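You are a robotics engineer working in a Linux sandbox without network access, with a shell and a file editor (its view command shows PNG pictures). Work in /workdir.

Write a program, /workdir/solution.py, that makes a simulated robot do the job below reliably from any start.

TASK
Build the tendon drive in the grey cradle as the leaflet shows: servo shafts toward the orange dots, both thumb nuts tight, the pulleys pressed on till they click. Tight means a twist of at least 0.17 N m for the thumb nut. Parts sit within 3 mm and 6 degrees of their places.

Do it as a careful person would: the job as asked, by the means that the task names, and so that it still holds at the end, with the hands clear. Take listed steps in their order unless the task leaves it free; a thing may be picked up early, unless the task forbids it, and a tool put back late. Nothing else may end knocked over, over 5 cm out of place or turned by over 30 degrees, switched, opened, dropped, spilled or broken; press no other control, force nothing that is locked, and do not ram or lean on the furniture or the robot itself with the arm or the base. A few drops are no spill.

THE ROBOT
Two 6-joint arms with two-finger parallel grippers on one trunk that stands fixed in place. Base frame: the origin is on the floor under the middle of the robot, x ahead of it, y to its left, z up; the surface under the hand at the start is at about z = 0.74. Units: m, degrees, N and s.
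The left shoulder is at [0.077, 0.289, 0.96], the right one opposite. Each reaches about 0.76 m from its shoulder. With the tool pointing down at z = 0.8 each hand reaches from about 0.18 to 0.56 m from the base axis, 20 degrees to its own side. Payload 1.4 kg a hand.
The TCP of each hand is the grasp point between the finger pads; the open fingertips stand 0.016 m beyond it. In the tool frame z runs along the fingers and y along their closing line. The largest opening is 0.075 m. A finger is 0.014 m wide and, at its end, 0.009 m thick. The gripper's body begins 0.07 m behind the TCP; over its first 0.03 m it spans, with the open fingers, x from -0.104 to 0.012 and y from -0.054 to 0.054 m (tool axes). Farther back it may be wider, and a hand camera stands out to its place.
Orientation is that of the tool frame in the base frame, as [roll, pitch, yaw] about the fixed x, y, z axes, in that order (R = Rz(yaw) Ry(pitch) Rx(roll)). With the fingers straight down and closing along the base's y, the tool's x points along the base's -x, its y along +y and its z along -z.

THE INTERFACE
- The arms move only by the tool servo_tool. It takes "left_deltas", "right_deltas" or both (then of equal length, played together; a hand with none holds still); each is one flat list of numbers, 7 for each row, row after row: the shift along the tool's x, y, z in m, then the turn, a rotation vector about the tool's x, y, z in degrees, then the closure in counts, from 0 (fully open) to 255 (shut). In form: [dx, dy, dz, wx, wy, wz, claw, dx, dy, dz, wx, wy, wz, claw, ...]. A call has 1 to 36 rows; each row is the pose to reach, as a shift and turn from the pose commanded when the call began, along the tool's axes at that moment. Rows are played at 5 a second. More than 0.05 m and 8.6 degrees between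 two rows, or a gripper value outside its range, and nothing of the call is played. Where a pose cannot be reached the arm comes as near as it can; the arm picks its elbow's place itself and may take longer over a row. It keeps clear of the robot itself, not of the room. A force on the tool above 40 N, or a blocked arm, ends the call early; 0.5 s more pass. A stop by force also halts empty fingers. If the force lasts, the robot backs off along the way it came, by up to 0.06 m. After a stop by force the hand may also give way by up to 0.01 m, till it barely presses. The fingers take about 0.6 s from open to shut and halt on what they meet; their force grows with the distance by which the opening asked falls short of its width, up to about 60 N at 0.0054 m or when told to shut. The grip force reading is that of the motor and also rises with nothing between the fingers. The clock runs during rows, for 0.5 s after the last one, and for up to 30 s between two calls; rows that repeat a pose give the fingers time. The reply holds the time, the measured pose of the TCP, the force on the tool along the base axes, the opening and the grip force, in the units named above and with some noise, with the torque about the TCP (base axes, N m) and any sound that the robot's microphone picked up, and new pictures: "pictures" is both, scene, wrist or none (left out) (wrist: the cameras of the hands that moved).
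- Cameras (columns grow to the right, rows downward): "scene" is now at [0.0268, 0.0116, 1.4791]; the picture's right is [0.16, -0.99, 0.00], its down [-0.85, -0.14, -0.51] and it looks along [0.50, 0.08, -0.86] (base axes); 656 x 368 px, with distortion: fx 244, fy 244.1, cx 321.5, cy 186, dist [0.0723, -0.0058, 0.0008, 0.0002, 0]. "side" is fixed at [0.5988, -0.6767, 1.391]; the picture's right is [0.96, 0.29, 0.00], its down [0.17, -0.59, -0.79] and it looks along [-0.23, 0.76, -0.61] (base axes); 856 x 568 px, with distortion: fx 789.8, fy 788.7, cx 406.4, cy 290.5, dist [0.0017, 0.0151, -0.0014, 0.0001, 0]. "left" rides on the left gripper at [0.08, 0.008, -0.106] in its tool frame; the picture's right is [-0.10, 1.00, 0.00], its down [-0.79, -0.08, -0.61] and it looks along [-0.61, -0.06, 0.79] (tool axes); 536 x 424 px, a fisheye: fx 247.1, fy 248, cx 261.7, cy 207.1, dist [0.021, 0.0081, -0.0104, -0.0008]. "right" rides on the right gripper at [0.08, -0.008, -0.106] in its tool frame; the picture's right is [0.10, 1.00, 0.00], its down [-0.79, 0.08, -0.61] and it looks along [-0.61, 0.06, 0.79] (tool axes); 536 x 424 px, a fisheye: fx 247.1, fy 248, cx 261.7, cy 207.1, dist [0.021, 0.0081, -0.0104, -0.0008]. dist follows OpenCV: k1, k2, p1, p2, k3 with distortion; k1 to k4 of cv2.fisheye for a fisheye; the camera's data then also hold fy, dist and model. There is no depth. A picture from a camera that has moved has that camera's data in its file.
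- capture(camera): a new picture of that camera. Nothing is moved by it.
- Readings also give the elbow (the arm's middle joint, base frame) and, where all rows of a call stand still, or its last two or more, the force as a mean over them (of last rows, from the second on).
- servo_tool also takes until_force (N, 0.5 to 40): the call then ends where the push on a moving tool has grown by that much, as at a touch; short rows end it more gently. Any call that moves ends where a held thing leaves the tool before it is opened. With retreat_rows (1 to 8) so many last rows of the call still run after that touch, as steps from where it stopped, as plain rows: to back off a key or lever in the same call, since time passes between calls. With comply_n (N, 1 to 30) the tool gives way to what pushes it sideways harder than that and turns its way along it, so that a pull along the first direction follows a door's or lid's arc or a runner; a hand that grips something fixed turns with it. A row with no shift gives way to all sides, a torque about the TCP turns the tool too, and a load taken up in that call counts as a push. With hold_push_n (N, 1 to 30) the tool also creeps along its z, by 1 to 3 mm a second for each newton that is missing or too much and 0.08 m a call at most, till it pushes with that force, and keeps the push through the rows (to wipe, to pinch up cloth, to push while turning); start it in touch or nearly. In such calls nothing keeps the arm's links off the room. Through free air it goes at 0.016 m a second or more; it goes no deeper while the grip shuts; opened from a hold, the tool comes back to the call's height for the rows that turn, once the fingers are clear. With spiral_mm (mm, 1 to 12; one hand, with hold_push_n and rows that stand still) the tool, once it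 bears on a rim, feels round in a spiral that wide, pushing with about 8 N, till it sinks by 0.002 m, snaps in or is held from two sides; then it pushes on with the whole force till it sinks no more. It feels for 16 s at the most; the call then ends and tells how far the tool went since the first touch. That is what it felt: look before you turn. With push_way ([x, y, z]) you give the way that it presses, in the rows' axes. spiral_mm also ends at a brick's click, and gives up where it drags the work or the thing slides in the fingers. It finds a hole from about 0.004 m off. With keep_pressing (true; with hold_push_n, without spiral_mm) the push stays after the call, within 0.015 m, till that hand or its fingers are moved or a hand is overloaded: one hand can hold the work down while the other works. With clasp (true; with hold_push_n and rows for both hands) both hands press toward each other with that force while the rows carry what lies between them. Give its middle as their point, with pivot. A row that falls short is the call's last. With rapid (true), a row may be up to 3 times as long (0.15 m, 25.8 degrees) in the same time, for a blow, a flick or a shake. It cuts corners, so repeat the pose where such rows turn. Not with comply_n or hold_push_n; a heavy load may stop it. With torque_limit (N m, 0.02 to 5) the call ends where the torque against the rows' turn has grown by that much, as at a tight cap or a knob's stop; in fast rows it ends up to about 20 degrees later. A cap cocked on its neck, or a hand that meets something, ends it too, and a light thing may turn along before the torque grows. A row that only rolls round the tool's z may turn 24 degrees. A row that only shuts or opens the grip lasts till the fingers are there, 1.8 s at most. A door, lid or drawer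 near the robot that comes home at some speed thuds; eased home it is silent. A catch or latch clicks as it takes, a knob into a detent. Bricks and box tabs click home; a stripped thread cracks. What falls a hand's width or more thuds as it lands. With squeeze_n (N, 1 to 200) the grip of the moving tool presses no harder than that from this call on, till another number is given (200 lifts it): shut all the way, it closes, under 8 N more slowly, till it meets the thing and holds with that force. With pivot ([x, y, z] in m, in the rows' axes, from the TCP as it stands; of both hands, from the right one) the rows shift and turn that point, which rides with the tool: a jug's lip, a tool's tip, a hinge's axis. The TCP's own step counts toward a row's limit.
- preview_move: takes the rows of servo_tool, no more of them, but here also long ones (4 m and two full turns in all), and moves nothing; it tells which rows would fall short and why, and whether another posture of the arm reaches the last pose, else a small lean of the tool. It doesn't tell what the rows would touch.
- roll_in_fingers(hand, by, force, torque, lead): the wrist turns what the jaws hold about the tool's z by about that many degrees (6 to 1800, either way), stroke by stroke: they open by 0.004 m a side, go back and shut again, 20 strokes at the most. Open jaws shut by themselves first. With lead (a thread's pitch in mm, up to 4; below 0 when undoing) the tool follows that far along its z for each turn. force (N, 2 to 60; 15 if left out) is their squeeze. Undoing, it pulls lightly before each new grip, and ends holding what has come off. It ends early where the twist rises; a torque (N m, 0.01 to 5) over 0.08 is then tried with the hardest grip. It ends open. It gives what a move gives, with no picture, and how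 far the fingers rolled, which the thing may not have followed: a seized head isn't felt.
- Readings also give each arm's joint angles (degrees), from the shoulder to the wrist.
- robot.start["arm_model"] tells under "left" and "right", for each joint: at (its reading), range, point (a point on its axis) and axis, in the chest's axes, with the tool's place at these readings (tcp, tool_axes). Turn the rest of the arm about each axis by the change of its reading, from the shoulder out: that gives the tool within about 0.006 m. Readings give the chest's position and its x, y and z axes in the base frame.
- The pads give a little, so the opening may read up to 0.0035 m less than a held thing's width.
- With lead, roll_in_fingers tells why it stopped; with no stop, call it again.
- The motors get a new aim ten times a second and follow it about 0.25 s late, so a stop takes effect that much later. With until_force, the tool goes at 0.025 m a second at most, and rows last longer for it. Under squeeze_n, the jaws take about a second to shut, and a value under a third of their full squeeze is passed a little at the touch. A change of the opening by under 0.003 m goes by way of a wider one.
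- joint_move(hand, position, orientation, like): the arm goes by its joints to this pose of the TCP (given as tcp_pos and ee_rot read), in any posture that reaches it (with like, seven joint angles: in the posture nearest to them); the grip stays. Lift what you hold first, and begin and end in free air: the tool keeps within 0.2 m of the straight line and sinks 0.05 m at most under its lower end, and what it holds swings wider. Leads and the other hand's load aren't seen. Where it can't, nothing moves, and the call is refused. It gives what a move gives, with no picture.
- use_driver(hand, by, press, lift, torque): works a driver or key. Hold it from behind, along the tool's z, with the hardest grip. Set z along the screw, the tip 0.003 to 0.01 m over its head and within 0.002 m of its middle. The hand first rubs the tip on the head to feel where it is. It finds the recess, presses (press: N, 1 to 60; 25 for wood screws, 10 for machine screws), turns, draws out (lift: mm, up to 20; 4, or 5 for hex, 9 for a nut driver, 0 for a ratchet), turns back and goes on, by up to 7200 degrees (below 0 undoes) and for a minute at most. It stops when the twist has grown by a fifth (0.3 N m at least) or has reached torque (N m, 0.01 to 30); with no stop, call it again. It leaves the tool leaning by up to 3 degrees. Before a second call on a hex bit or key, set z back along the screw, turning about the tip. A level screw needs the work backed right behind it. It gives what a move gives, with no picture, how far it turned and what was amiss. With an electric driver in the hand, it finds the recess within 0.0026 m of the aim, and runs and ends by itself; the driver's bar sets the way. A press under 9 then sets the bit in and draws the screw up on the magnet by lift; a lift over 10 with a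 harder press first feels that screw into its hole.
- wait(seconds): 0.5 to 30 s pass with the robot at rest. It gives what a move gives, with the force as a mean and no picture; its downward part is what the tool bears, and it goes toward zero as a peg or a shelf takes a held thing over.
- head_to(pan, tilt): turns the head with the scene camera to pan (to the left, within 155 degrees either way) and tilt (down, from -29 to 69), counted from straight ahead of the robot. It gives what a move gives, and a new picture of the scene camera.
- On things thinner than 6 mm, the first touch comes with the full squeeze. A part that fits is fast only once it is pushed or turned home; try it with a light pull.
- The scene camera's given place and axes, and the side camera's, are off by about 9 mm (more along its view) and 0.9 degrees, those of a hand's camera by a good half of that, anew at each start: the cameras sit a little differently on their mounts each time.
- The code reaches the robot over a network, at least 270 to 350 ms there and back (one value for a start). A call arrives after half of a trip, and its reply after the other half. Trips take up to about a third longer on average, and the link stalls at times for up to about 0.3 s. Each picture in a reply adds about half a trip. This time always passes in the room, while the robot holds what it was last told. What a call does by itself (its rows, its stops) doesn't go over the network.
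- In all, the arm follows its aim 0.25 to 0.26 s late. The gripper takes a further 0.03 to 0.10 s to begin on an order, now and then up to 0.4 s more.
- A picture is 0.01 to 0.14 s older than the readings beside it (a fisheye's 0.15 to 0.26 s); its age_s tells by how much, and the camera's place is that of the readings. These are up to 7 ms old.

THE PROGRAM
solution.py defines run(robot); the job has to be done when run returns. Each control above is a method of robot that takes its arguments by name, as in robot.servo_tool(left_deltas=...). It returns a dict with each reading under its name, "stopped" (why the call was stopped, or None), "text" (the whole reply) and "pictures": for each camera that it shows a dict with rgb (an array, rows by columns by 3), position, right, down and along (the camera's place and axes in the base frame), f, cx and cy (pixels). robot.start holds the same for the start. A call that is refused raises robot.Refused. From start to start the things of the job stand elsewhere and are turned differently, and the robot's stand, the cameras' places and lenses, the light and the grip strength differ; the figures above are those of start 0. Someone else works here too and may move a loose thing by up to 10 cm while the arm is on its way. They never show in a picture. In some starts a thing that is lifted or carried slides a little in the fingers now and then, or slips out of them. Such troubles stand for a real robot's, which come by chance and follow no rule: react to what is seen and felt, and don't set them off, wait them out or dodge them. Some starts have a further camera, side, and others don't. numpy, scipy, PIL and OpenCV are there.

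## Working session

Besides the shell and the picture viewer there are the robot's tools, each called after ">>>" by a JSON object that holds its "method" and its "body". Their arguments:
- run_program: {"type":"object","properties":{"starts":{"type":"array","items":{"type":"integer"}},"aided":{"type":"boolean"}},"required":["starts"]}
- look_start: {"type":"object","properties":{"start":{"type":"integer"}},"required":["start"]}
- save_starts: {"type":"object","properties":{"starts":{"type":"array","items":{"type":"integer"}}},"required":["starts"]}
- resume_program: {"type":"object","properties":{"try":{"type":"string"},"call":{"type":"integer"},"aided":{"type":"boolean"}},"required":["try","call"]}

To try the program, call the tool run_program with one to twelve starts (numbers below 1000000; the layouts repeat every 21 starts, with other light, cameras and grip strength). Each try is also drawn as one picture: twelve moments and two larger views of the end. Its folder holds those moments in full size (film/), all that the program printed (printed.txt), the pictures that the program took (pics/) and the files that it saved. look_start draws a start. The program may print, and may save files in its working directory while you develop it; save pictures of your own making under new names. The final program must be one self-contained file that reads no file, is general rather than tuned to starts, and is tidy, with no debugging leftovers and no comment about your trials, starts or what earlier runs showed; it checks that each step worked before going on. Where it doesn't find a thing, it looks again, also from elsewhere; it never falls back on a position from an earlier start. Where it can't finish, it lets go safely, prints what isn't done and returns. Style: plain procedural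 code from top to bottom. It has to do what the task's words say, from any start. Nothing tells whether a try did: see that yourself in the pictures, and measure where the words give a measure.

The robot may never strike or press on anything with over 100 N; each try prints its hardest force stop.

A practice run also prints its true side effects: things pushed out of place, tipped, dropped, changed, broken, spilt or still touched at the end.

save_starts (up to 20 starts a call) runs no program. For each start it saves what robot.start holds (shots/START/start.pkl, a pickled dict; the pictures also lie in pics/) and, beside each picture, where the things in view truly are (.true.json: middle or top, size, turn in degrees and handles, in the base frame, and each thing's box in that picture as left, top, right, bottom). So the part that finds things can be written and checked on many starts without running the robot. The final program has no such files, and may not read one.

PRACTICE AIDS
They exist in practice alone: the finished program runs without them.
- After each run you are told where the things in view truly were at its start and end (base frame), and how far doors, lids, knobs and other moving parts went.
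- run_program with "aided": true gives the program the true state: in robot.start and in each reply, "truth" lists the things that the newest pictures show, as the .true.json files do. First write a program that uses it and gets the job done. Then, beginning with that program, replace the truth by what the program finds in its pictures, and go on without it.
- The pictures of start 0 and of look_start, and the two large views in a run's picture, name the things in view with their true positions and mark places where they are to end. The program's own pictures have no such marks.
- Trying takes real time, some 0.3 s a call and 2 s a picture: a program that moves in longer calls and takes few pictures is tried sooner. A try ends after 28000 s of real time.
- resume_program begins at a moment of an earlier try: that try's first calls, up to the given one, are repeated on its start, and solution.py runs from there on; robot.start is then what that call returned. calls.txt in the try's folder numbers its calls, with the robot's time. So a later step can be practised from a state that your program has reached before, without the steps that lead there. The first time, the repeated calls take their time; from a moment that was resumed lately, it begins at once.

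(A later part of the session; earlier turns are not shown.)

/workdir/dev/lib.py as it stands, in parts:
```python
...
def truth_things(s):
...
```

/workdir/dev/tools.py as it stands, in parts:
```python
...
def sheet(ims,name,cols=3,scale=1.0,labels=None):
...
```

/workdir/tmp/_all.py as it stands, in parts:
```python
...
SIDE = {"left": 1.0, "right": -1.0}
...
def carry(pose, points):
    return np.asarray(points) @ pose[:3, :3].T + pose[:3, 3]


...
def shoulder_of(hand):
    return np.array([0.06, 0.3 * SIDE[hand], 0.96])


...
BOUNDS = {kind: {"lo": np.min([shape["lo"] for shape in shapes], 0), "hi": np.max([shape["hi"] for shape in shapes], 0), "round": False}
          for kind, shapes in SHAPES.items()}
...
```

```bash
cd /workdir; cat dev/src/3_vision.py; cat dev/lib.py dev/tools.py dev/exp_lib.py
```

```text
# ---------------------------------------------------------------- pictures

FINGER_OUTLINE = np.array([[8.7, 20.8, -49.8], [8.2, 15.2, -35], [8.2, 9, -20.1], [7.5, 6.6, -12.2], [7.8, 4, 1.7], [7.6, 2, 13.7], [6, 1, 16],
                           [5.2, -0.1, 15.4], [-3.7, -0.2, 14.9], [-15.3, -0.5, 0.7], [-31.6, 0.4, -18.7], [-48.4, 1.6, -36.5]]) / 1e3


def contrast_table():
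    """For each pair of tints, the mix of red, green and blue that rises by one from the first to the second and heeds shade little."""
    tints = TINTS.reshape(-1, 3)
    table = np.zeros((len(tints), len(tints), 3))
    for (a, one), (b, other) in itertools.product(enumerate(tints), repeat=2):
        if np.linalg.norm(other - one) > 50:
            mix = np.linalg.solve(300 * np.eye(3) + 0.06 * (np.outer(one, one) + np.outer(other, other)), other - one)
            table[a, b] = mix / (mix @ (other - one))
    return table


CONTRAST = contrast_table()


def view_of(picture):
    """A picture with its colours balanced on the wood of the table, each pixel's paint, the lens and the camera's pose."""
    rgb = picture["rgb"].astype(np.float32)
    red, green, blue = rgb.transpose(2, 0, 1)
    wood = (red > 1.15 * green) & (red < 1.75 * green) & (green > 1.2 * blue) & (red > 70)
    if wood.sum() > 500:
        rgb *= TINTS[WOOD, 1] / np.median(rgb[wood], 0)
    red, green, blue = cv2.GaussianBlur(rgb, (0, 0), 0.7).transpose(2, 0, 1)
    total = red + green + blue + 15
    warm, ruddy = (red - blue) / total, (red + blue - 2 * green) / total
    paint = np.select([(warm > 0.3) & (ruddy > np.interp(total, (230, 370), (0.09, 0.0))),
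                       (warm > 0.07) & (ruddy < -0.08) | (warm > 0.34) & (total > 100) & (total < 300),
                       total < 190, (warm < 0.13) & (total > 500), warm < 0.13], [ORANGE, BRASS, BLACK, WHITE, GREY], WOOD)
    clear = np.zeros(paint.shape, np.uint8)
    clear[4:-4, 4:-4] = 1
    if picture["model"] == "fisheye":
        rows, columns = np.indices(paint.shape)
        clear[np.hypot(columns - picture["cx"], rows - picture["cy"]) > 1.04 * picture["f"]] = 0
    axes = Rotation.from_matrix(np.column_stack([picture["right"], picture["down"], picture["along"]])).as_matrix()
    return {"rgb": rgb, "paint": paint.astype(np.uint8), "clear": clear, "pose": frame(picture["position"], axes),
            "lens": {key: picture[key] for key in ("f", "fy", "cx", "cy", "dist", "model")}}


def project(view, points):
    """The pixels of points."""
    lens, k = view["lens"], view["lens"]["dist"]
    x, y, z = np.moveaxis((points - view["pose"][:3, 3]) @ view["pose"][:3, :3], -1, 0)
    if lens["model"] == "fisheye":
        off = np.hypot(x, y) + 1e-12
        angle = np.arctan2(off, z)
        square = np.minimum(angle * angle, 1.7)
        scale = angle * (1 + square * (k[0] + square * (k[1] + square * (k[2] + square * k[3])))) / off
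        u, v = x * scale, y * scale
    else:
        x, y = x / np.maximum(z, 0.01), y / np.maximum(z, 0.01)
        square = np.minimum(x * x + y * y, 4.0)
        scale = 1 + square * (k[0] + square * (k[1] + square * k[4]))
        u = x * scale + 2 * k[2] * x * y + k[3] * (square + 2 * x * x)
        v = y * scale + k[2] * (square + 2 * y * y) + 2 * k[3] * x * y
    return np.stack([lens["f"] * u + lens["cx"], lens["fy"] * v + lens["cy"]], -1)


def pixels_at(image, spots):
    """What an image holds at the nearest pixels; zero outside it."""
    column, row = np.moveaxis(np.rint(spots).astype(int), -1, 0)
    inside = (row >= 0) & (row < image.shape[0]) & (column >= 0) & (column < image.shape[1])
    return image[row * inside, column * inside] * inside


def hide_fingers(view, mount, gap):
    """Marks the pixels that the camera's own gripper covers."""
    one = np.vstack([[[9, 28, -62], [9, 27, -52]], FINGER_OUTLINE * 1e3]) / 1e3 + [0, gap / 2, 0]
    rim = project(dict(view, pose=mount), np.vstack([one, one[::-1] * [1, -1, 1]]))
    rows = view["clear"].shape[0]
    cover = cv2.fillPoly(np.zeros_like(view["clear"]), [np.rint(np.vstack([rim, [rim[-1, 0], rows], [rim[0, 0], rows]])).astype(np.int32)], 1)
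    view["clear"] = view["clear"] * (1 - cv2.dilate(cover, np.ones((7, 7), np.uint8)))


# ---------------------------------------------------------------- fitting shapes to a picture

def edges_of(view, thing, others, pixels=3.0):
    """The edges of a thing that the camera should see: their points on the thing, normals in the picture, colour mixes and weights."""
    eye, pose, f = view["pose"][:3, 3], thing["pose"], view["lens"]["f"]
    own_eye = carry(inv(pose), eye)
    own, ways = outline(SHAPES[thing["kind"]], own_eye, pixels * np.linalg.norm(own_eye) / f)
    keep = pixels_at(view["clear"], project(view, carry(pose, own))) > 0
    own, points, ways = own[keep], carry(pose, own[keep]), ways[keep] @ pose[:3, :3].T
    spot, reach = project(view, points), np.linalg.norm(points - eye, axis=1)
    rays = (points - eye) / reach[:, None]
    aside = np.cross(rays, ways)
    slant = np.linalg.norm(aside, axis=1)
    aside /= slant[:, None] + 1e-9
    along = project(view, points + 1e-4 * ways) - spot
    normal = along[:, ::-1] * [1, -1] / (np.linalg.norm(along, axis=1)[:, None] + 1e-12)
    normal *= np.sign(((project(view, points + 1e-4 * aside) - spot) * normal).sum(1))[:, None]
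    fan = np.concatenate([rays + aside * k / f for k in (0, -0.4, 0.4, -2.5, 2.5)])
    depth, tint = (found.reshape(5, -1) for found in cast([thing] + [other for other in others if other is not thing], eye, fan))
    mix = CONTRAST[tint[1], tint[2]]
    weight = np.where((tint[1] == tint[3]) & (tint[2] == tint[4]), 1.0, 0.3) * np.where(tint[1] // 2 == tint[2] // 2, 0.6, 1.0)
    keep = (depth[0] > reach - 0.0006) & (slant > 0.25) & (depth[1:3].min(0) < reach + 0.004) & mix.any(1)
    return own[keep], normal[keep], mix[keep], weight[keep]


def find_edges(view, spot, normal, mix, radius):
    """How far along its normal each edge really lies, in pixels, and how clear it is there, from 0 to 1."""
    steps = np.arange(-radius - 1.5, radius + 1.6, 0.5)
    profile = 0
    for slide in (-1.0, 0.0, 1.0):
        at = (spot + slide * normal[:, ::-1] * [1, -1])[:, None] + steps[:, None] * normal[:, None]
        profile = profile + cv2.remap(view["rgb"], at.astype(np.float32), None, cv2.INTER_LINEAR, borderMode=cv2.BORDER_REPLICATE) / 3
    level = np.einsum("nkc,nc->nk", profile, mix)
    rise = (level[:, 4:] + level[:, 3:-1] - level[:, 1:-3] - level[:, :-4]) / 2
    left, middle, right, steps = rise[:, :-2], rise[:, 1:-1], rise[:, 2:], steps[3:-3]
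    peaks = np.where((middle >= left) & (middle > right) & (middle > 0), middle, 0)
    best = np.arange(len(spot)), (np.minimum(peaks, 0.5) * np.exp(-0.8 * (steps / radius) ** 2)).argmax(1)
    between_steps = np.clip((right[best] - left[best]) / (2 * middle[best] - left[best] - right[best] + 1e-9), -1, 1)
    return steps[best[1]] + 0.25 * between_steps, np.clip(peaks[best] / 0.22, 0, 1) ** 2


def slopes(view, points, normal, about):
    """How each edge moves along its normal in the picture as its point is shifted along and turned round the axes of a frame."""
    spot = project(view, points)
    pull = np.column_stack([((project(view, points + 1e-5 * axis) - spot) * normal).sum(1) / 1e-5 for axis in about[:3, :3].T])
    return np.hstack([pull, np.cross(carry(inv(about), points), pull)])


def fit(view, group, others, about, spread, radii=(5, 3, 2, 2)):
    """Moves a group of things as one till its edges lie on the picture's. It is expected to stay within `spread`
    (three shifts in mm, three turns) along the axes of the frame `about`. Gives the move and the share of edges met."""
    stiffness = np.diag(1 / np.concatenate([np.array(spread[:3]) / 1e3, np.radians(spread[3:])]) ** 2)
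    step, move, share = np.zeros(6), np.eye(4), 0.0
    for radius in radii:
        moved = [dict(thing, pose=move @ thing["pose"]) for thing in group]
        scene = moved + [other for other in others if not any(other is thing for thing in group)]
        edges = [edges_of(view, thing, scene) for thing in moved]
        points = np.vstack([carry(thing["pose"], edge[0]) for thing, edge in zip(moved, edges)])
        normal, mix, weight = (np.concatenate([edge[k] for edge in edges]) for k in (1, 2, 3))
        if len(points) < 6:
            return move, 0.0
        off, clarity = find_edges(view, project(view, points), normal, mix, radius)
        slope, change = slopes(view, points, normal, about), np.zeros(6)
        for _ in range(5):
            trust = 2 * weight * clarity / (1 + (4 * (off - slope @ change) / radius) ** 2)
            change = np.linalg.solve(slope.T @ (slope * trust[:, None]) + stiffness, slope.T @ (trust * off) - stiffness @ step)
        step = step + change
        move = about @ frame(step[:3], rot(step[3:])) @ inv(about)
        share = (weight * clarity * (np.abs(off - slope @ change) < 1.0)).sum() / weight.sum()
    return move, share


def search(view, thing, others, reach, yaws, blur):
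    """Slides and turns a thing about the table; gives the pose where its edges answer the picture best."""
    if blur not in view:
        view[blur] = np.gradient(cv2.GaussianBlur(view["rgb"], (0, 0), blur), axis=(1, 0))
    step = blur * np.linalg.norm(thing["pose"][:3, 3] - view["pose"][:3, 3]) / view["lens"]["f"]
    steps = np.arange(-int(reach / step), int(reach / step) + 1) * step
    shifts = np.array([(x, y, 0) for x in steps for y in steps if np.hypot(x, y) <= reach])
    others, best = [other for other in others if other is not thing], (-9.0, thing["pose"])
    for yaw in yaws:
        pose = spun(thing["pose"], thing["pose"][:3, 3], yaw)
        own, normal, mix, weight = edges_of(view, dict(thing, pose=pose), others, 2 * blur)
        if len(own) > 3:
            at = project(view, carry(pose, own)[:, None] + shifts).astype(np.float32)
            rise = sum(np.einsum("nkc,nc->nk", cv2.remap(slope, at, None, cv2.INTER_LINEAR), mix * normal[:, [k]]) for k, slope in enumerate(view[blur]))
            score = weight @ np.clip(2.5 * blur * rise, -0.1, 0.6) / weight.sum()
            if score.max() > best[0]:
                best = score.max(), frame(shifts[score.argmax()]) @ pose
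    return best[1]


def find_mount(mount, views):
    """Where a hand's camera sits on its tool, from the outline of the fingers in its pictures."""
    counts = np.maximum(2, np.linalg.norm(np.diff(FINGER_OUTLINE, axis=0), axis=1) // 0.0015).astype(int)
    ways = np.repeat(np.diff(FINGER_OUTLINE, axis=0), counts, 0)
    outer = np.repeat(FINGER_OUTLINE[:-1], counts, 0) + ways * np.concatenate([(np.arange(n) + 0.5) / n for n in counts])[:, None]
    stiffness, step = np.diag(1 / np.array([0.003, 0.003, 0.005, 0.005, 0.005, 0.005]) ** 2), np.zeros(6)
    for radius in (25, 20, 12, 8, 5, 4, 3, 2, 2):
        matrix, pull = stiffness.copy(), -stiffness @ step
        for view, side in itertools.product(views, (-1, 1)):
            view = dict(view, pose=mount @ frame(step[:3], rot(step[3:])))
            points = (outer + [0, view["gap"] / 2, 0]) * [1, side, 1]
            spot = project(view, points)
            along = project(view, points + 1e-3 * ways * [1, side, 1]) - spot
            normal = along[:, ::-1] * [-side, side] / np.linalg.norm(along, axis=1)[:, None]
            off, clarity = find_edges(view, spot, normal, np.tile(CONTRAST[2 * BLACK, 2 * WOOD], (len(spot), 1)), radius)
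            slope, trust = -slopes(view, points, normal, view["pose"]), 0.3 * clarity / (1 + (3 * off / radius) ** 2)
            matrix += slope.T @ (slope * trust[:, None])
            pull += slope.T @ (trust * off)
        step = step + np.linalg.solve(matrix, pull)
    return mount @ frame(step[:3], rot(step[3:]))


# ---------------------------------------------------------------- finding things

STEP = 0.004
GRID = np.stack(np.meshgrid(np.arange(0.16, 0.92, STEP), np.arange(-0.6, 0.64, STEP), [TABLE], indexing="ij"), -1)[:, :, 0]
LOOKS = {  # paints, half the footprint along x and y, the height at which it is taken, the height of the foot, headings to try
    "cradle": ((GREY, BLACK), (0.045, 0.1), 0.012, 0.0, 12), "plate": ((WHITE,), (0.023, 0.098), 0.019, REST_HEIGHT, 18),
    "servo": ((BLACK, GREY), (0.022, 0.014), 0.022, 0.0, 6), "nut": ((BRASS,), (0.012, 0.012), 0.009, 0.0, 1),
    "pulley": ((ORANGE,), (0.013, 0.013), 0.009, 0.0, 1)}
ON_TABLE = (25, 25, 0.05, 0.01, 0.01, 15)
ON_TABLE_NEARBY = (15, 15, 1.5, 0.3, 0.3, 10)


def covered(view, things, points):
    """Whether one of the things lies in the line of sight to each point."""
    rays = points.reshape(-1, 3) - view["pose"][:3, 3]
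    return (cast(things, view["pose"][:3, 3], rays)[0] < 9).reshape(points.shape[:-1])


def likely_places(view, kind, known, count):
    """Poses on the table where a patch of the kind's paint and size lies on bare wood."""
    paints, half, height, foot, headings = LOOKS[kind]
    points = GRID + UP * height
    spots = project(view, points)
    clear = (pixels_at(view["clear"], spots) > 0) & ~covered(view, known, points)
    paint = pixels_at(view["paint"], spots)
    own, foreign = (np.isin(paint, paints) & clear).astype(np.float32), ((paint != WOOD) & clear).astype(np.float32)
    radius = int((np.hypot(*half) + 0.04) / STEP)
    window = np.moveaxis(np.mgrid[-radius:radius + 1, -radius:radius + 1], 0, -1) * STEP
    yaws, answers = np.arange(headings) * 180 / headings, []
    for yaw in yaws:
        beyond = (np.abs(window @ yawed(yaw)[:2, :2]) - half).max(-1)
        inside, around = (beyond < 0).astype(np.float32), ((beyond > 0.01) & (beyond < 0.03)).astype(np.float32)
        seen = cv2.filter2D(clear.astype(np.float32), -1, around) + 0.1 * around.sum()
        answers.append(cv2.filter2D(own, -1, inside / inside.sum()) - 1.2 * cv2.filter2D(foreign, -1, around) / seen)
    answer, poses = np.max(answers, 0), []
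    while len(poses) < count and answer.max() > 0.15:
        cell = np.unravel_index(answer.argmax(), answer.shape)
        poses.append(frame(GRID[cell] + UP * foot, yawed(yaws[np.argmax([each[cell] for each in answers])])))
        answer[np.linalg.norm(GRID - GRID[cell], axis=-1) < 1.3 * max(half)] = 0
    return poses


def faces_forward(view, thing):
    """Tells a thing from its half turn by the shaft, the holes or the dots; above zero if it lies as given."""
    marks, mix = {"servo": ([[10, 0, z] for z in (46, 48, 49.4)], (0.5, 0.5, -1)),
                  "plate": ([[10 * end, y, 4.5] for end, y in POCKETS], (0, 0, -1)),
                  "cradle": ([[38.4 * end, y, 6] for end, y in POCKETS] + [[26.3 * end, y, 24] for end, y in POCKETS], (1, 0, -1))}[thing["kind"]]
    spots = project(view, carry(thing["pose"], np.array([marks, np.multiply(marks, [-1, -1, 1])]) / 1e3))
    level = cv2.remap(view["rgb"], spots.astype(np.float32), None, cv2.INTER_LINEAR) @ mix
    return ((level[0] - level[1]) * pixels_at(view["clear"], spots).min(0)).mean()


def locate(view, thing, others, reach, turn, spread=ON_TABLE):
    """Looks for a thing within reach and turn of its pose. Gives it as found, with the share of its edges that were met."""
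    size = np.linalg.norm(BOUNDS[thing["kind"]]["hi"][:2])
    pixel = np.linalg.norm(thing["pose"][:3, 3] - view["pose"][:3, 3]) / view["lens"]["f"]
    blur = 1.0 if pixel > 0.002 else 2.0 if size < 0.05 else 3.0
    steps = 0 if thing["kind"] in ("nut", "pulley") else int(np.ceil(turn / min(12, np.degrees(3 * blur * pixel / size))))
    others = [other for other in others if other is not thing]
    found = dict(thing, pose=search(view, thing, others, reach, np.linspace(-turn, turn, 2 * steps + 1) * (steps > 0), blur))
    move, share = fit(view, [found], others, found["pose"], spread, (3 * blur, 2 * blur, 2, 2))
    return dict(found, pose=move @ found["pose"], share=share)


def find(view, kind, known, count, spread=ON_TABLE):
    """The things of a kind that a picture shows besides the known ones, the clearest first."""
    found = []
    for pose in likely_places(view, kind, known, count + 2):
        thing = locate(view, thing_at(kind, pose), known, 0.016, 90 if kind == "servo" else 10, spread)
        if kind not in ("nut", "pulley"):
            if faces_forward(view, thing) < 0:
                thing["pose"] = thing["pose"] @ frame(turn=yawed(180))
            thing = locate(view, thing, known, 0.0, 0, spread)
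        found.append(thing)
    kept = []
    for thing in sorted(found, key=lambda thing: -thing["share"]):
        if thing["share"] > 0.3 and all(apart(thing["pose"], other["pose"])[0] > 0.018 for other in kept):
            kept.append(thing)
    return kept[:count]

from tools import *
import time
def source(upto=9):
    out=''
    for f in sorted(glob.glob('/workdir/dev/src/*.py')):
        if int(os.path.basename(f)[0])<=upto: out+=open(f).read()
    return out.replace('#SHAPES#',open('/workdir/dev/shapes_param.py').read()+'SHAPES={k:make_shapes(k,p) for k,p in PAR.items()}\n')
open('/workdir/tmp/_all.py','w').write(source())
exec(compile(source(),'/workdir/tmp/_all.py','exec'))
CP={0:(.436,0),1:(.486,.05),2:(.436,0),3:(.486,0),4:(.486,.05),5:(.436,0),6:(.385,.15),7:(.436,0),8:(.536,0),9:(.486,.05),10:(.436,.15),11:(.486,.15),12:(.486,0),13:(.385,.05),14:(.486,0),15:(.436,.05),16:(.486,0),17:(.436,.10),18:(.385,.10),19:(.385,.05),20:(.436,.10)}
NAMES={'servo':'servo','clamp plate':'plate','tendon pulley':'pulley','thumb nut':'nut','plate rest':'rest'}
def truth_things(s):
    seen={}
    for f in glob.glob(f'/workdir/shots/{s%21}/pics/*.true.json'):
        for t in json.load(open(f))['things']: seen[(t['name'],tuple(t['centre']))]=t
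    out=[thing_at('cradle',frame([*CP[s%21],0.74]))]
    for k in sorted(seen):
        t=seen[k]
        if t['name'] in NAMES:
            b=thing_at(NAMES[t['name']],frame([*t['centre'][:2],0.754 if t['name']=='clamp plate' else 0.74],yawed(t['yaw']+90)));b['true']=b['pose'].copy();out.append(b)
    return out
def overlay(view,things,others=(),scale=3,crop=None,g=0.7,pixels=2.5,at=None):
    im=cv2.resize(gam(np.clip(view['rgb'].astype(np.float32)*0.85,0,255),g),None,fx=scale,fy=scale,interpolation=cv2.INTER_CUBIC);allp=[]
    for b in things:
        own,n,mix,w=edges_of(view,b,list(things)+list(others),pixels)
        uv=project(view,carry(b['pose'],own));allp.append(uv)
        for (u,v),ww in zip((uv+0.5)*scale-0.5,w): cv2.circle(im,(int(u*16),int(v*16)),12,(0,255,0) if ww>0.9 else (0,160,255),-1,cv2.LINE_AA,4)
    if crop is not None:
        allp=np.vstack(allp);c=((allp.min(0)+allp.max(0))/2*scale).astype(int) if len(allp) else np.array([0,0])
        if at is not None: c=(project(view,np.asarray(at))*scale).astype(int)
        x=int(np.clip(c[0]-crop[0]//2,0,max(0,im.shape[1]-crop[0])));y=int(np.clip(c[1]-crop[1]//2,0,max(0,im.shape[0]-crop[1])))
        im=im[y:y+crop[1],x:x+crop[0]]
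    return im
import sys,pickle,glob,json,os
import numpy as np,cv2
from PIL import Image
np.set_printoptions(precision=4,suppress=True,linewidth=160)
def load(run):
    d=sorted(glob.glob(f'/workdir/runs/{run}*'))[0]
    return pickle.load(open(d+'/log.pkl','rb'))
def sheet(ims,name,cols=3,scale=1.0,labels=None):
    ims=[cv2.resize(np.ascontiguousarray(i),None,fx=scale,fy=scale,interpolation=cv2.INTER_CUBIC if scale>=1 else cv2.INTER_AREA) for i in ims]
    h=max(i.shape[0] for i in ims);w=max(i.shape[1] for i in ims)
    rows=(len(ims)+cols-1)//cols
    W=np.zeros((rows*h,min(cols,len(ims))*w,3),np.uint8)
    for k,i in enumerate(ims):
        if i.ndim==2:i=np.dstack([i]*3)
        i=i.copy()
        if labels: cv2.putText(i,str(labels[k]),(4,16),0,0.5,(0,255,0),1,cv2.LINE_AA)
        W[k//cols*h:k//cols*h+i.shape[0],k%cols*w:k%cols*w+i.shape[1]]=i
    Image.fromarray(W).save(f'/workdir/tmp/{name}.png')
def pics(L,cams=('left','right')):
    return [(i,e['tag'],c,p) for i,e in enumerate(L) for c,p in e['reply'].get('pictures',{}).items() if c in cams]
def gam(im,g=0.6): return (255*(im/255.0)**g).astype(np.uint8)

import pickle, time
LOG = []
S = {}
CP = {(0.61, 0.054): (0.436, 0), (0.634, 0.069): (0.486, 0.05), (0.581, 0.0): (0.436, 0), (0.584, -0.053): (0.486, 0), (0.671, 0.08): (0.486, 0.05), (0.576, -0.049): (0.436, 0), (0.563, 0.197): (0.385, 0.15), (0.542, 0.094): (0.436, 0), (0.667, -0.085): (0.536, 0), (0.619, 0.15): (0.486, 0.05), (0.548, 0.145): (0.436, 0.15), (0.625, 0.127): (0.486, 0.15), (0.666, 0.019): (0.486, 0), (0.501, 0.052): (0.385, 0.05), (0.615, -0.006): (0.486, 0), (0.575, 0.0): (0.436, 0.05), (0.62, -0.091): (0.486, 0), (0.62, 0.046): (0.436, 0.1), (0.51, 0.067): (0.385, 0.1), (0.502, -0.072): (0.385, 0.05), (0.59, 0.105): (0.436, 0.1)}
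BAND = np.array([0.16, 0.5, 0.33, 0.38, 0.17, 0.25])


def call(robot, name, tag="", **kw):
    t = time.time()
    r = getattr(robot, name)(**kw)
    LOG.append(dict(name=name, tag=tag, kw=kw, cmd={h: S["cmd"][h].copy() for h in SIDE}, reply=r, real=time.time() - t))
    if "left_tcp_pos" in r:
        S["last"] = r
    return r


def begin(robot):
    S["last"] = robot.start
    S["cmd"] = {h: read_pose(robot.start, h) for h in SIDE}
    S["claw"] = {h: 0 for h in SIDE}
    LOG.append(dict(name="start", tag="start", kw={}, cmd={h: S["cmd"][h].copy() for h in SIDE}, reply=robot.start, real=0))


def finish():
    pickle.dump(LOG, open("log.pkl", "wb"))


def ok(hand, T):
    q, m = joints_for(hand, T)
    return m > 0.003 and (q > LOW + 1).all() and (q < HIGH - 1).all()


def play(robot, hand, poses, tag="", **kw):
    rows = []
    for T in poses:
        d = inv(S["cmd"][hand]) @ T
        rows += list(d[:3, 3]) + list(np.degrees(rotvec(d))) + [S["claw"][hand]]
    S["cmd"][hand] = poses[-1].copy()
    r = call(robot, "servo_tool", tag, **{hand + "_deltas": [float(v) for v in rows]}, **kw)
    T = read_pose(r, hand)
    print(tag, hand, "t", r["time_s"], "real %.1f" % LOG[-1]["real"], "err", np.round((T - poses[-1])[:3, 3] * 1000, 1), np.round(joints_for(hand, T)[0] - joints_for(hand, poses[-1])[0], 2), "F", r[hand + "_wrist_force"], "T", r[hand + "_torque"], "gap", r[hand + "_finger_gap"], r[hand + "_grip_force"], r["stopped"], "REACH" if "out of reach" in r["text"] else "")
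    return r


def line(a, b, step=0.035):
    w = rotvec(b[:3, :3] @ a[:3, :3].T)
    n = int(max(1, np.ceil(np.linalg.norm((b - a)[:3, 3]) / step), np.ceil(np.degrees(np.linalg.norm(w)) / 7.5)))
    return [frame(a[:3, 3] + (b - a)[:3, 3] * k / n, rot(w * k / n) @ a[:3, :3]) for k in range(1, n + 1)]


def jline(hand, a, b, step=0.04):
    qa, qb = joints_for(hand, a)[0], joints_for(hand, b)[0]
    for n in range(1, 80):
        P_ = [pose_at(hand, qa + (qb - qa) * k / n) for k in range(n + 1)]
        if all(np.linalg.norm((p - q)[:3, 3]) < step and np.degrees(np.linalg.norm(rotvec(inv(p) @ q))) < 8 for p, q in zip(P_, P_[1:])):
            return P_[1:]


def go(robot, hand, goal, claw=None, step=0.035, hold=1, tag="", joint=False, **kw):
    if claw is not None:
        S["claw"][hand] = claw
    poses = (jline(hand, S["cmd"][hand], goal) if joint else line(S["cmd"][hand], goal, step)) + [goal] * hold
    if not all(ok(hand, T) for T in poses):
        print(tag, hand, "skipped", np.round(joints_for(hand, goal)[0]))
        return None
    while len(poses) > 36:
        play(robot, hand, poses[:30], "via")
        poses = poses[30:]
    return play(robot, hand, poses, tag, **kw)


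def P(x, y, z, heading=0, tilt=0, roll=0):
    return frame([x, y, z], tool_turn(heading, tilt, roll))


def cradle_of(robot):
    for t in robot.start["truth"]:
        if t["name"] == "clamp plate":
            return CP[min(CP, key=lambda k: np.hypot(k[0] - t["centre"][0], k[1] - t["centre"][1]))]
```

```bash
cd /workdir; ls start0/pics runs shots/0/pics; cat shots/0/pics/000_scene.true.json | head -c 3000; cat tmp/t17.py; cat dev/e3.py
```

```text
runs:
003_start8
004_start0
005_start0
005_start10
005_start13
005_start17
005_start19
005_start6
006_start0

shots/0/pics:
000_left.json
000_left.png
000_left.true.json
000_right.json
000_right.png
000_right.true.json
000_scene.json
000_scene.png
000_scene.true.json
000_side.json
000_side.png
000_side.true.json

start0/pics:
000_left.json
000_left.png
000_right.json
000_right.png
000_scene.json
000_scene.png
000_side.json
000_side.png
{"time_s": 0.0, "things": [{"name": "servo", "centre": [0.375, 0.268, 0.765], "size": [0.02, 0.054, 0.05], "yaw": 27.0, "tilt": 0, "foot_top_z": [0.74, 0.79], "box": [250, 191, 267, 204]}, {"name": "servo", "centre": [0.517, -0.002, 0.765], "size": [0.02, 0.054, 0.05], "yaw": -150.0, "tilt": 0, "foot_top_z": [0.74, 0.79], "box": [336, 166, 353, 179]}, {"name": "servo", "centre": [0.344, -0.042, 0.765], "size": [0.02, 0.054, 0.05], "yaw": -167.0, "tilt": 0, "foot_top_z": [0.74, 0.79], "box": [342, 213, 360, 224]}, {"name": "clamp plate", "centre": [0.61, 0.054, 0.756], "size": [0.196, 0.046, 0.005], "yaw": -95.0, "tilt": 0, "foot_top_z": [0.754, 0.759], "box": [319, 146, 358, 161]}, {"name": "thumb nut", "centre": [0.417, -0.233, 0.746], "size": [0.025, 0.025, 0.013], "yaw": -107.0, "tilt": 0, "foot_top_z": [0.74, 0.753], "box": [407, 205, 415, 213]}, {"name": "thumb nut", "centre": [0.383,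 -0.167, 0.746], "size": [0.025, 0.025, 0.013], "yaw": -78.0, "tilt": 0, "foot_top_z": [0.74, 0.753], "box": [386, 211, 395, 219]}, {"name": "tendon pulley", "centre": [0.487, -0.118, 0.747], "size": [0.028, 0.028, 0.014], "yaw": 179.0, "tilt": 0, "foot_top_z": [0.74, 0.754], "box": [372, 181, 380, 190]}, {"name": "tendon pulley", "centre": [0.591, -0.109, 0.747], "size": [0.028, 0.028, 0.014], "yaw": -72.0, "tilt": 0, "foot_top_z": [0.74, 0.754], "box": [370, 158, 379, 166]}, {"name": "tendon pulley", "centre": [0.664, -0.085, 0.747], "size": [0.028, 0.028, 0.014], "yaw": -58.0, "tilt": 0, "foot_top_z": [0.74, 0.754], "box": [366, 142, 374, 150]}, {"name": "plate rest", "centre": [0.61, 0.054, 0.747], "size": [0.134, 0.06, 0.014], "yaw": -95.0, "tilt": 0, "foot_top_z": [0.74, 0.754]}]}import sys;sys.path.insert(0,'/workdir/dev')
from lib import *
items=[(s,pics(load(f'005_start{s}' if s else '005_start0'),('scene',))[1][3]) for s in (0,6,10,13,17,19)]+[(s,pickle.load(open(f'shots/{s}/start.pkl','rb'))['pictures']['scene']) for s in range(21)]
for s,p in items:
    t0=time.time();v=view_of(p);T=truth_things(s);known=[];out=[]
    for kind,n in (('cradle',1),('plate',1),('servo',3),('pulley',3),('nut',2)):
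        F=find(v,kind,known,n+1 if n>1 else 1)
        if kind=='cradle' and F:
            shift=T[0]['pose']@inv(F[0]['pose']);v['pose']=shift@v['pose'];F[0]['pose']=T[0]['pose'];out.append('%.0f'%(1e3*apart(shift@T[0]['pose'],T[0]['pose'])[0])+'/%.0f'%yaw_of(shift))
        out.append(kind[:2]+':')
        for f in F:
            t=min([t for t in T if t['kind']==kind],key=lambda t:apart(t['pose'],f['pose'])[0]);d,a=apart(t['pose'],f['pose'])
            out.append('%.2f/%.0f'%(f['share'],d*1e3)+('/%.0f'%a if n==1 or kind=='servo' else '')+('!' if d>0.025 else ''))
        known+=F[:n]
        if kind=='plate' and F: known.append(thing_at('rest',raised(F[0]['pose'],-REST_HEIGHT)))
    print(s,' '.join(out),'%.1fs'%(time.time()-t0))

def run(robot):
    begin(robot)
    try:
        go(robot, "left", P(0.24, 0.30, 1.06, 0, 25), tag="park", joint=True)
        for i, T in enumerate([P(0.56, -0.25, 0.86, 17, 50), P(0.56, -0.27, 0.80, 17, 50), P(0.52, -0.27, 0.84, 17, 0), P(0.50, -0.25, 0.86, -73, 20)]):
            if go(robot, "right", T, tag="pose%d" % i, joint=True, pictures="wrist"):
                call(robot, "capture", "side", camera="side")
        go(robot, "right", P(0.436, -0.056, 0.84, 0, 10), claw=255, tag="over", joint=True, hold=3)
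        T = P(0.436, -0.056, 0.795, 0, 10)
        go(robot, "right", T, tag="near", hold=3)
        r = go(robot, "right", P(0.436, -0.056, 0.765, 0, 10), step=0.003, tag="touch", hold=0, until_force=3)
        print(r["text"])
        r = call(robot, "wait", "wait", seconds=1)
        print(r["right_tcp_pos"], r["right_wrist_force"])
        S["cmd"]["right"] = read_pose(r, "right")
        A = read_pose(r, "right")
        play(robot, "right", [A, A, A], "still")
        for d in (5, 10, 15, 20, 25, 30, 20, 10, 0, -10, -20):
            play(robot, "right", [frame([0, 0, -d / 1000]) @ A] * 3, "press%d" % d, pictures="wrist" if d in (5, 30, -20) else "none")
        play(robot, "right", [frame([0, 0, -0.015]) @ A] * 3, "press")
        for d in ((5, 0), (10, 0), (15, 0), (0, 0), (-10, 0), (-15, 0), (0, 0), (0, 5), (0, 10), (0, 15), (0, 0), (0, -10), (0, 0)):
            play(robot, "right", [frame([d[0] / 1000, d[1] / 1000, -0.015]) @ A] * 3, "slide%d_%d" % d)
        play(robot, "right", [frame([0, 0, 0.006]) @ A] * 3, "up")
        r = play(robot, "right", [frame([0, 0, 0.006]) @ A] * 30, "hold", hold_push_n=12)
        print(r["text"])
        r = call(robot, "wait", "wait", seconds=1)
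        print(r["right_tcp_pos"], r["right_wrist_force"])
        S["cmd"]["right"] = read_pose(r, "right")
        go(robot, "right", frame([0, 0, 0.03]) @ S["cmd"]["right"], tag="up", hold=3)
    finally:
        finish()
```

View /workdir/start0/pics/000_side.png

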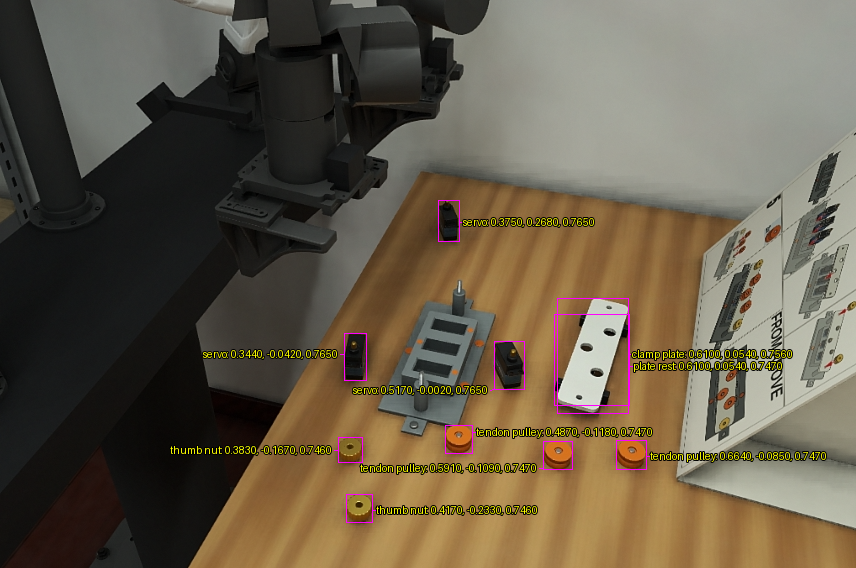

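```bash
cd /workdir; cat > tmp/t18.py <<'E'
import sys;sys.path.insert(0,'/workdir/dev')
from lib import *
ims=[]
for s in range(21):
    im=np.full((330,400,3),255,np.uint8)
    px=lambda p:(int((0.42-p[1])*500),int((0.82-p[0])*500))
    for h in SIDE:
        c=px(shoulder_of(h))
        for r in (0.5,0.6,0.7): cv2.circle(im,c,int(r*500),(200,200,255) if h=='left' else (255,200,200),1)
    for t in truth_things(s):
        b=BOUNDS[t['kind']];col={'cradle':(120,120,120),'servo':(0,0,0),'plate':(0,160,0),'rest':(0,0,200),'nut':(200,180,0),'pulley':(255,100,0)}[t['kind']]
        if t['kind'] in('nut','pulley'): cv2.circle(im,px(t['pose'][:3,3]),7,col,-1)
        else:
            P=[px(carry(t['pose'],[x,y,0])) for x,y in((b['lo'][0],b['lo'][1]),(b['hi'][0],b['lo'][1]),(b['hi'][0],b['hi'][1]),(b['lo'][0],b['hi'][1]))]
            cv2.polylines(im,[np.array(P)],True,col,1)
            if t['kind']=='servo': cv2.circle(im,px(carry(t['pose'],[0.014,0,0])),3,(255,0,0),-1)
    ims.append(im)
sheet(ims,'a',cols=5,labels=list(range(21)))
E
python3 tmp/t18.py
```

```text
(no output)
```

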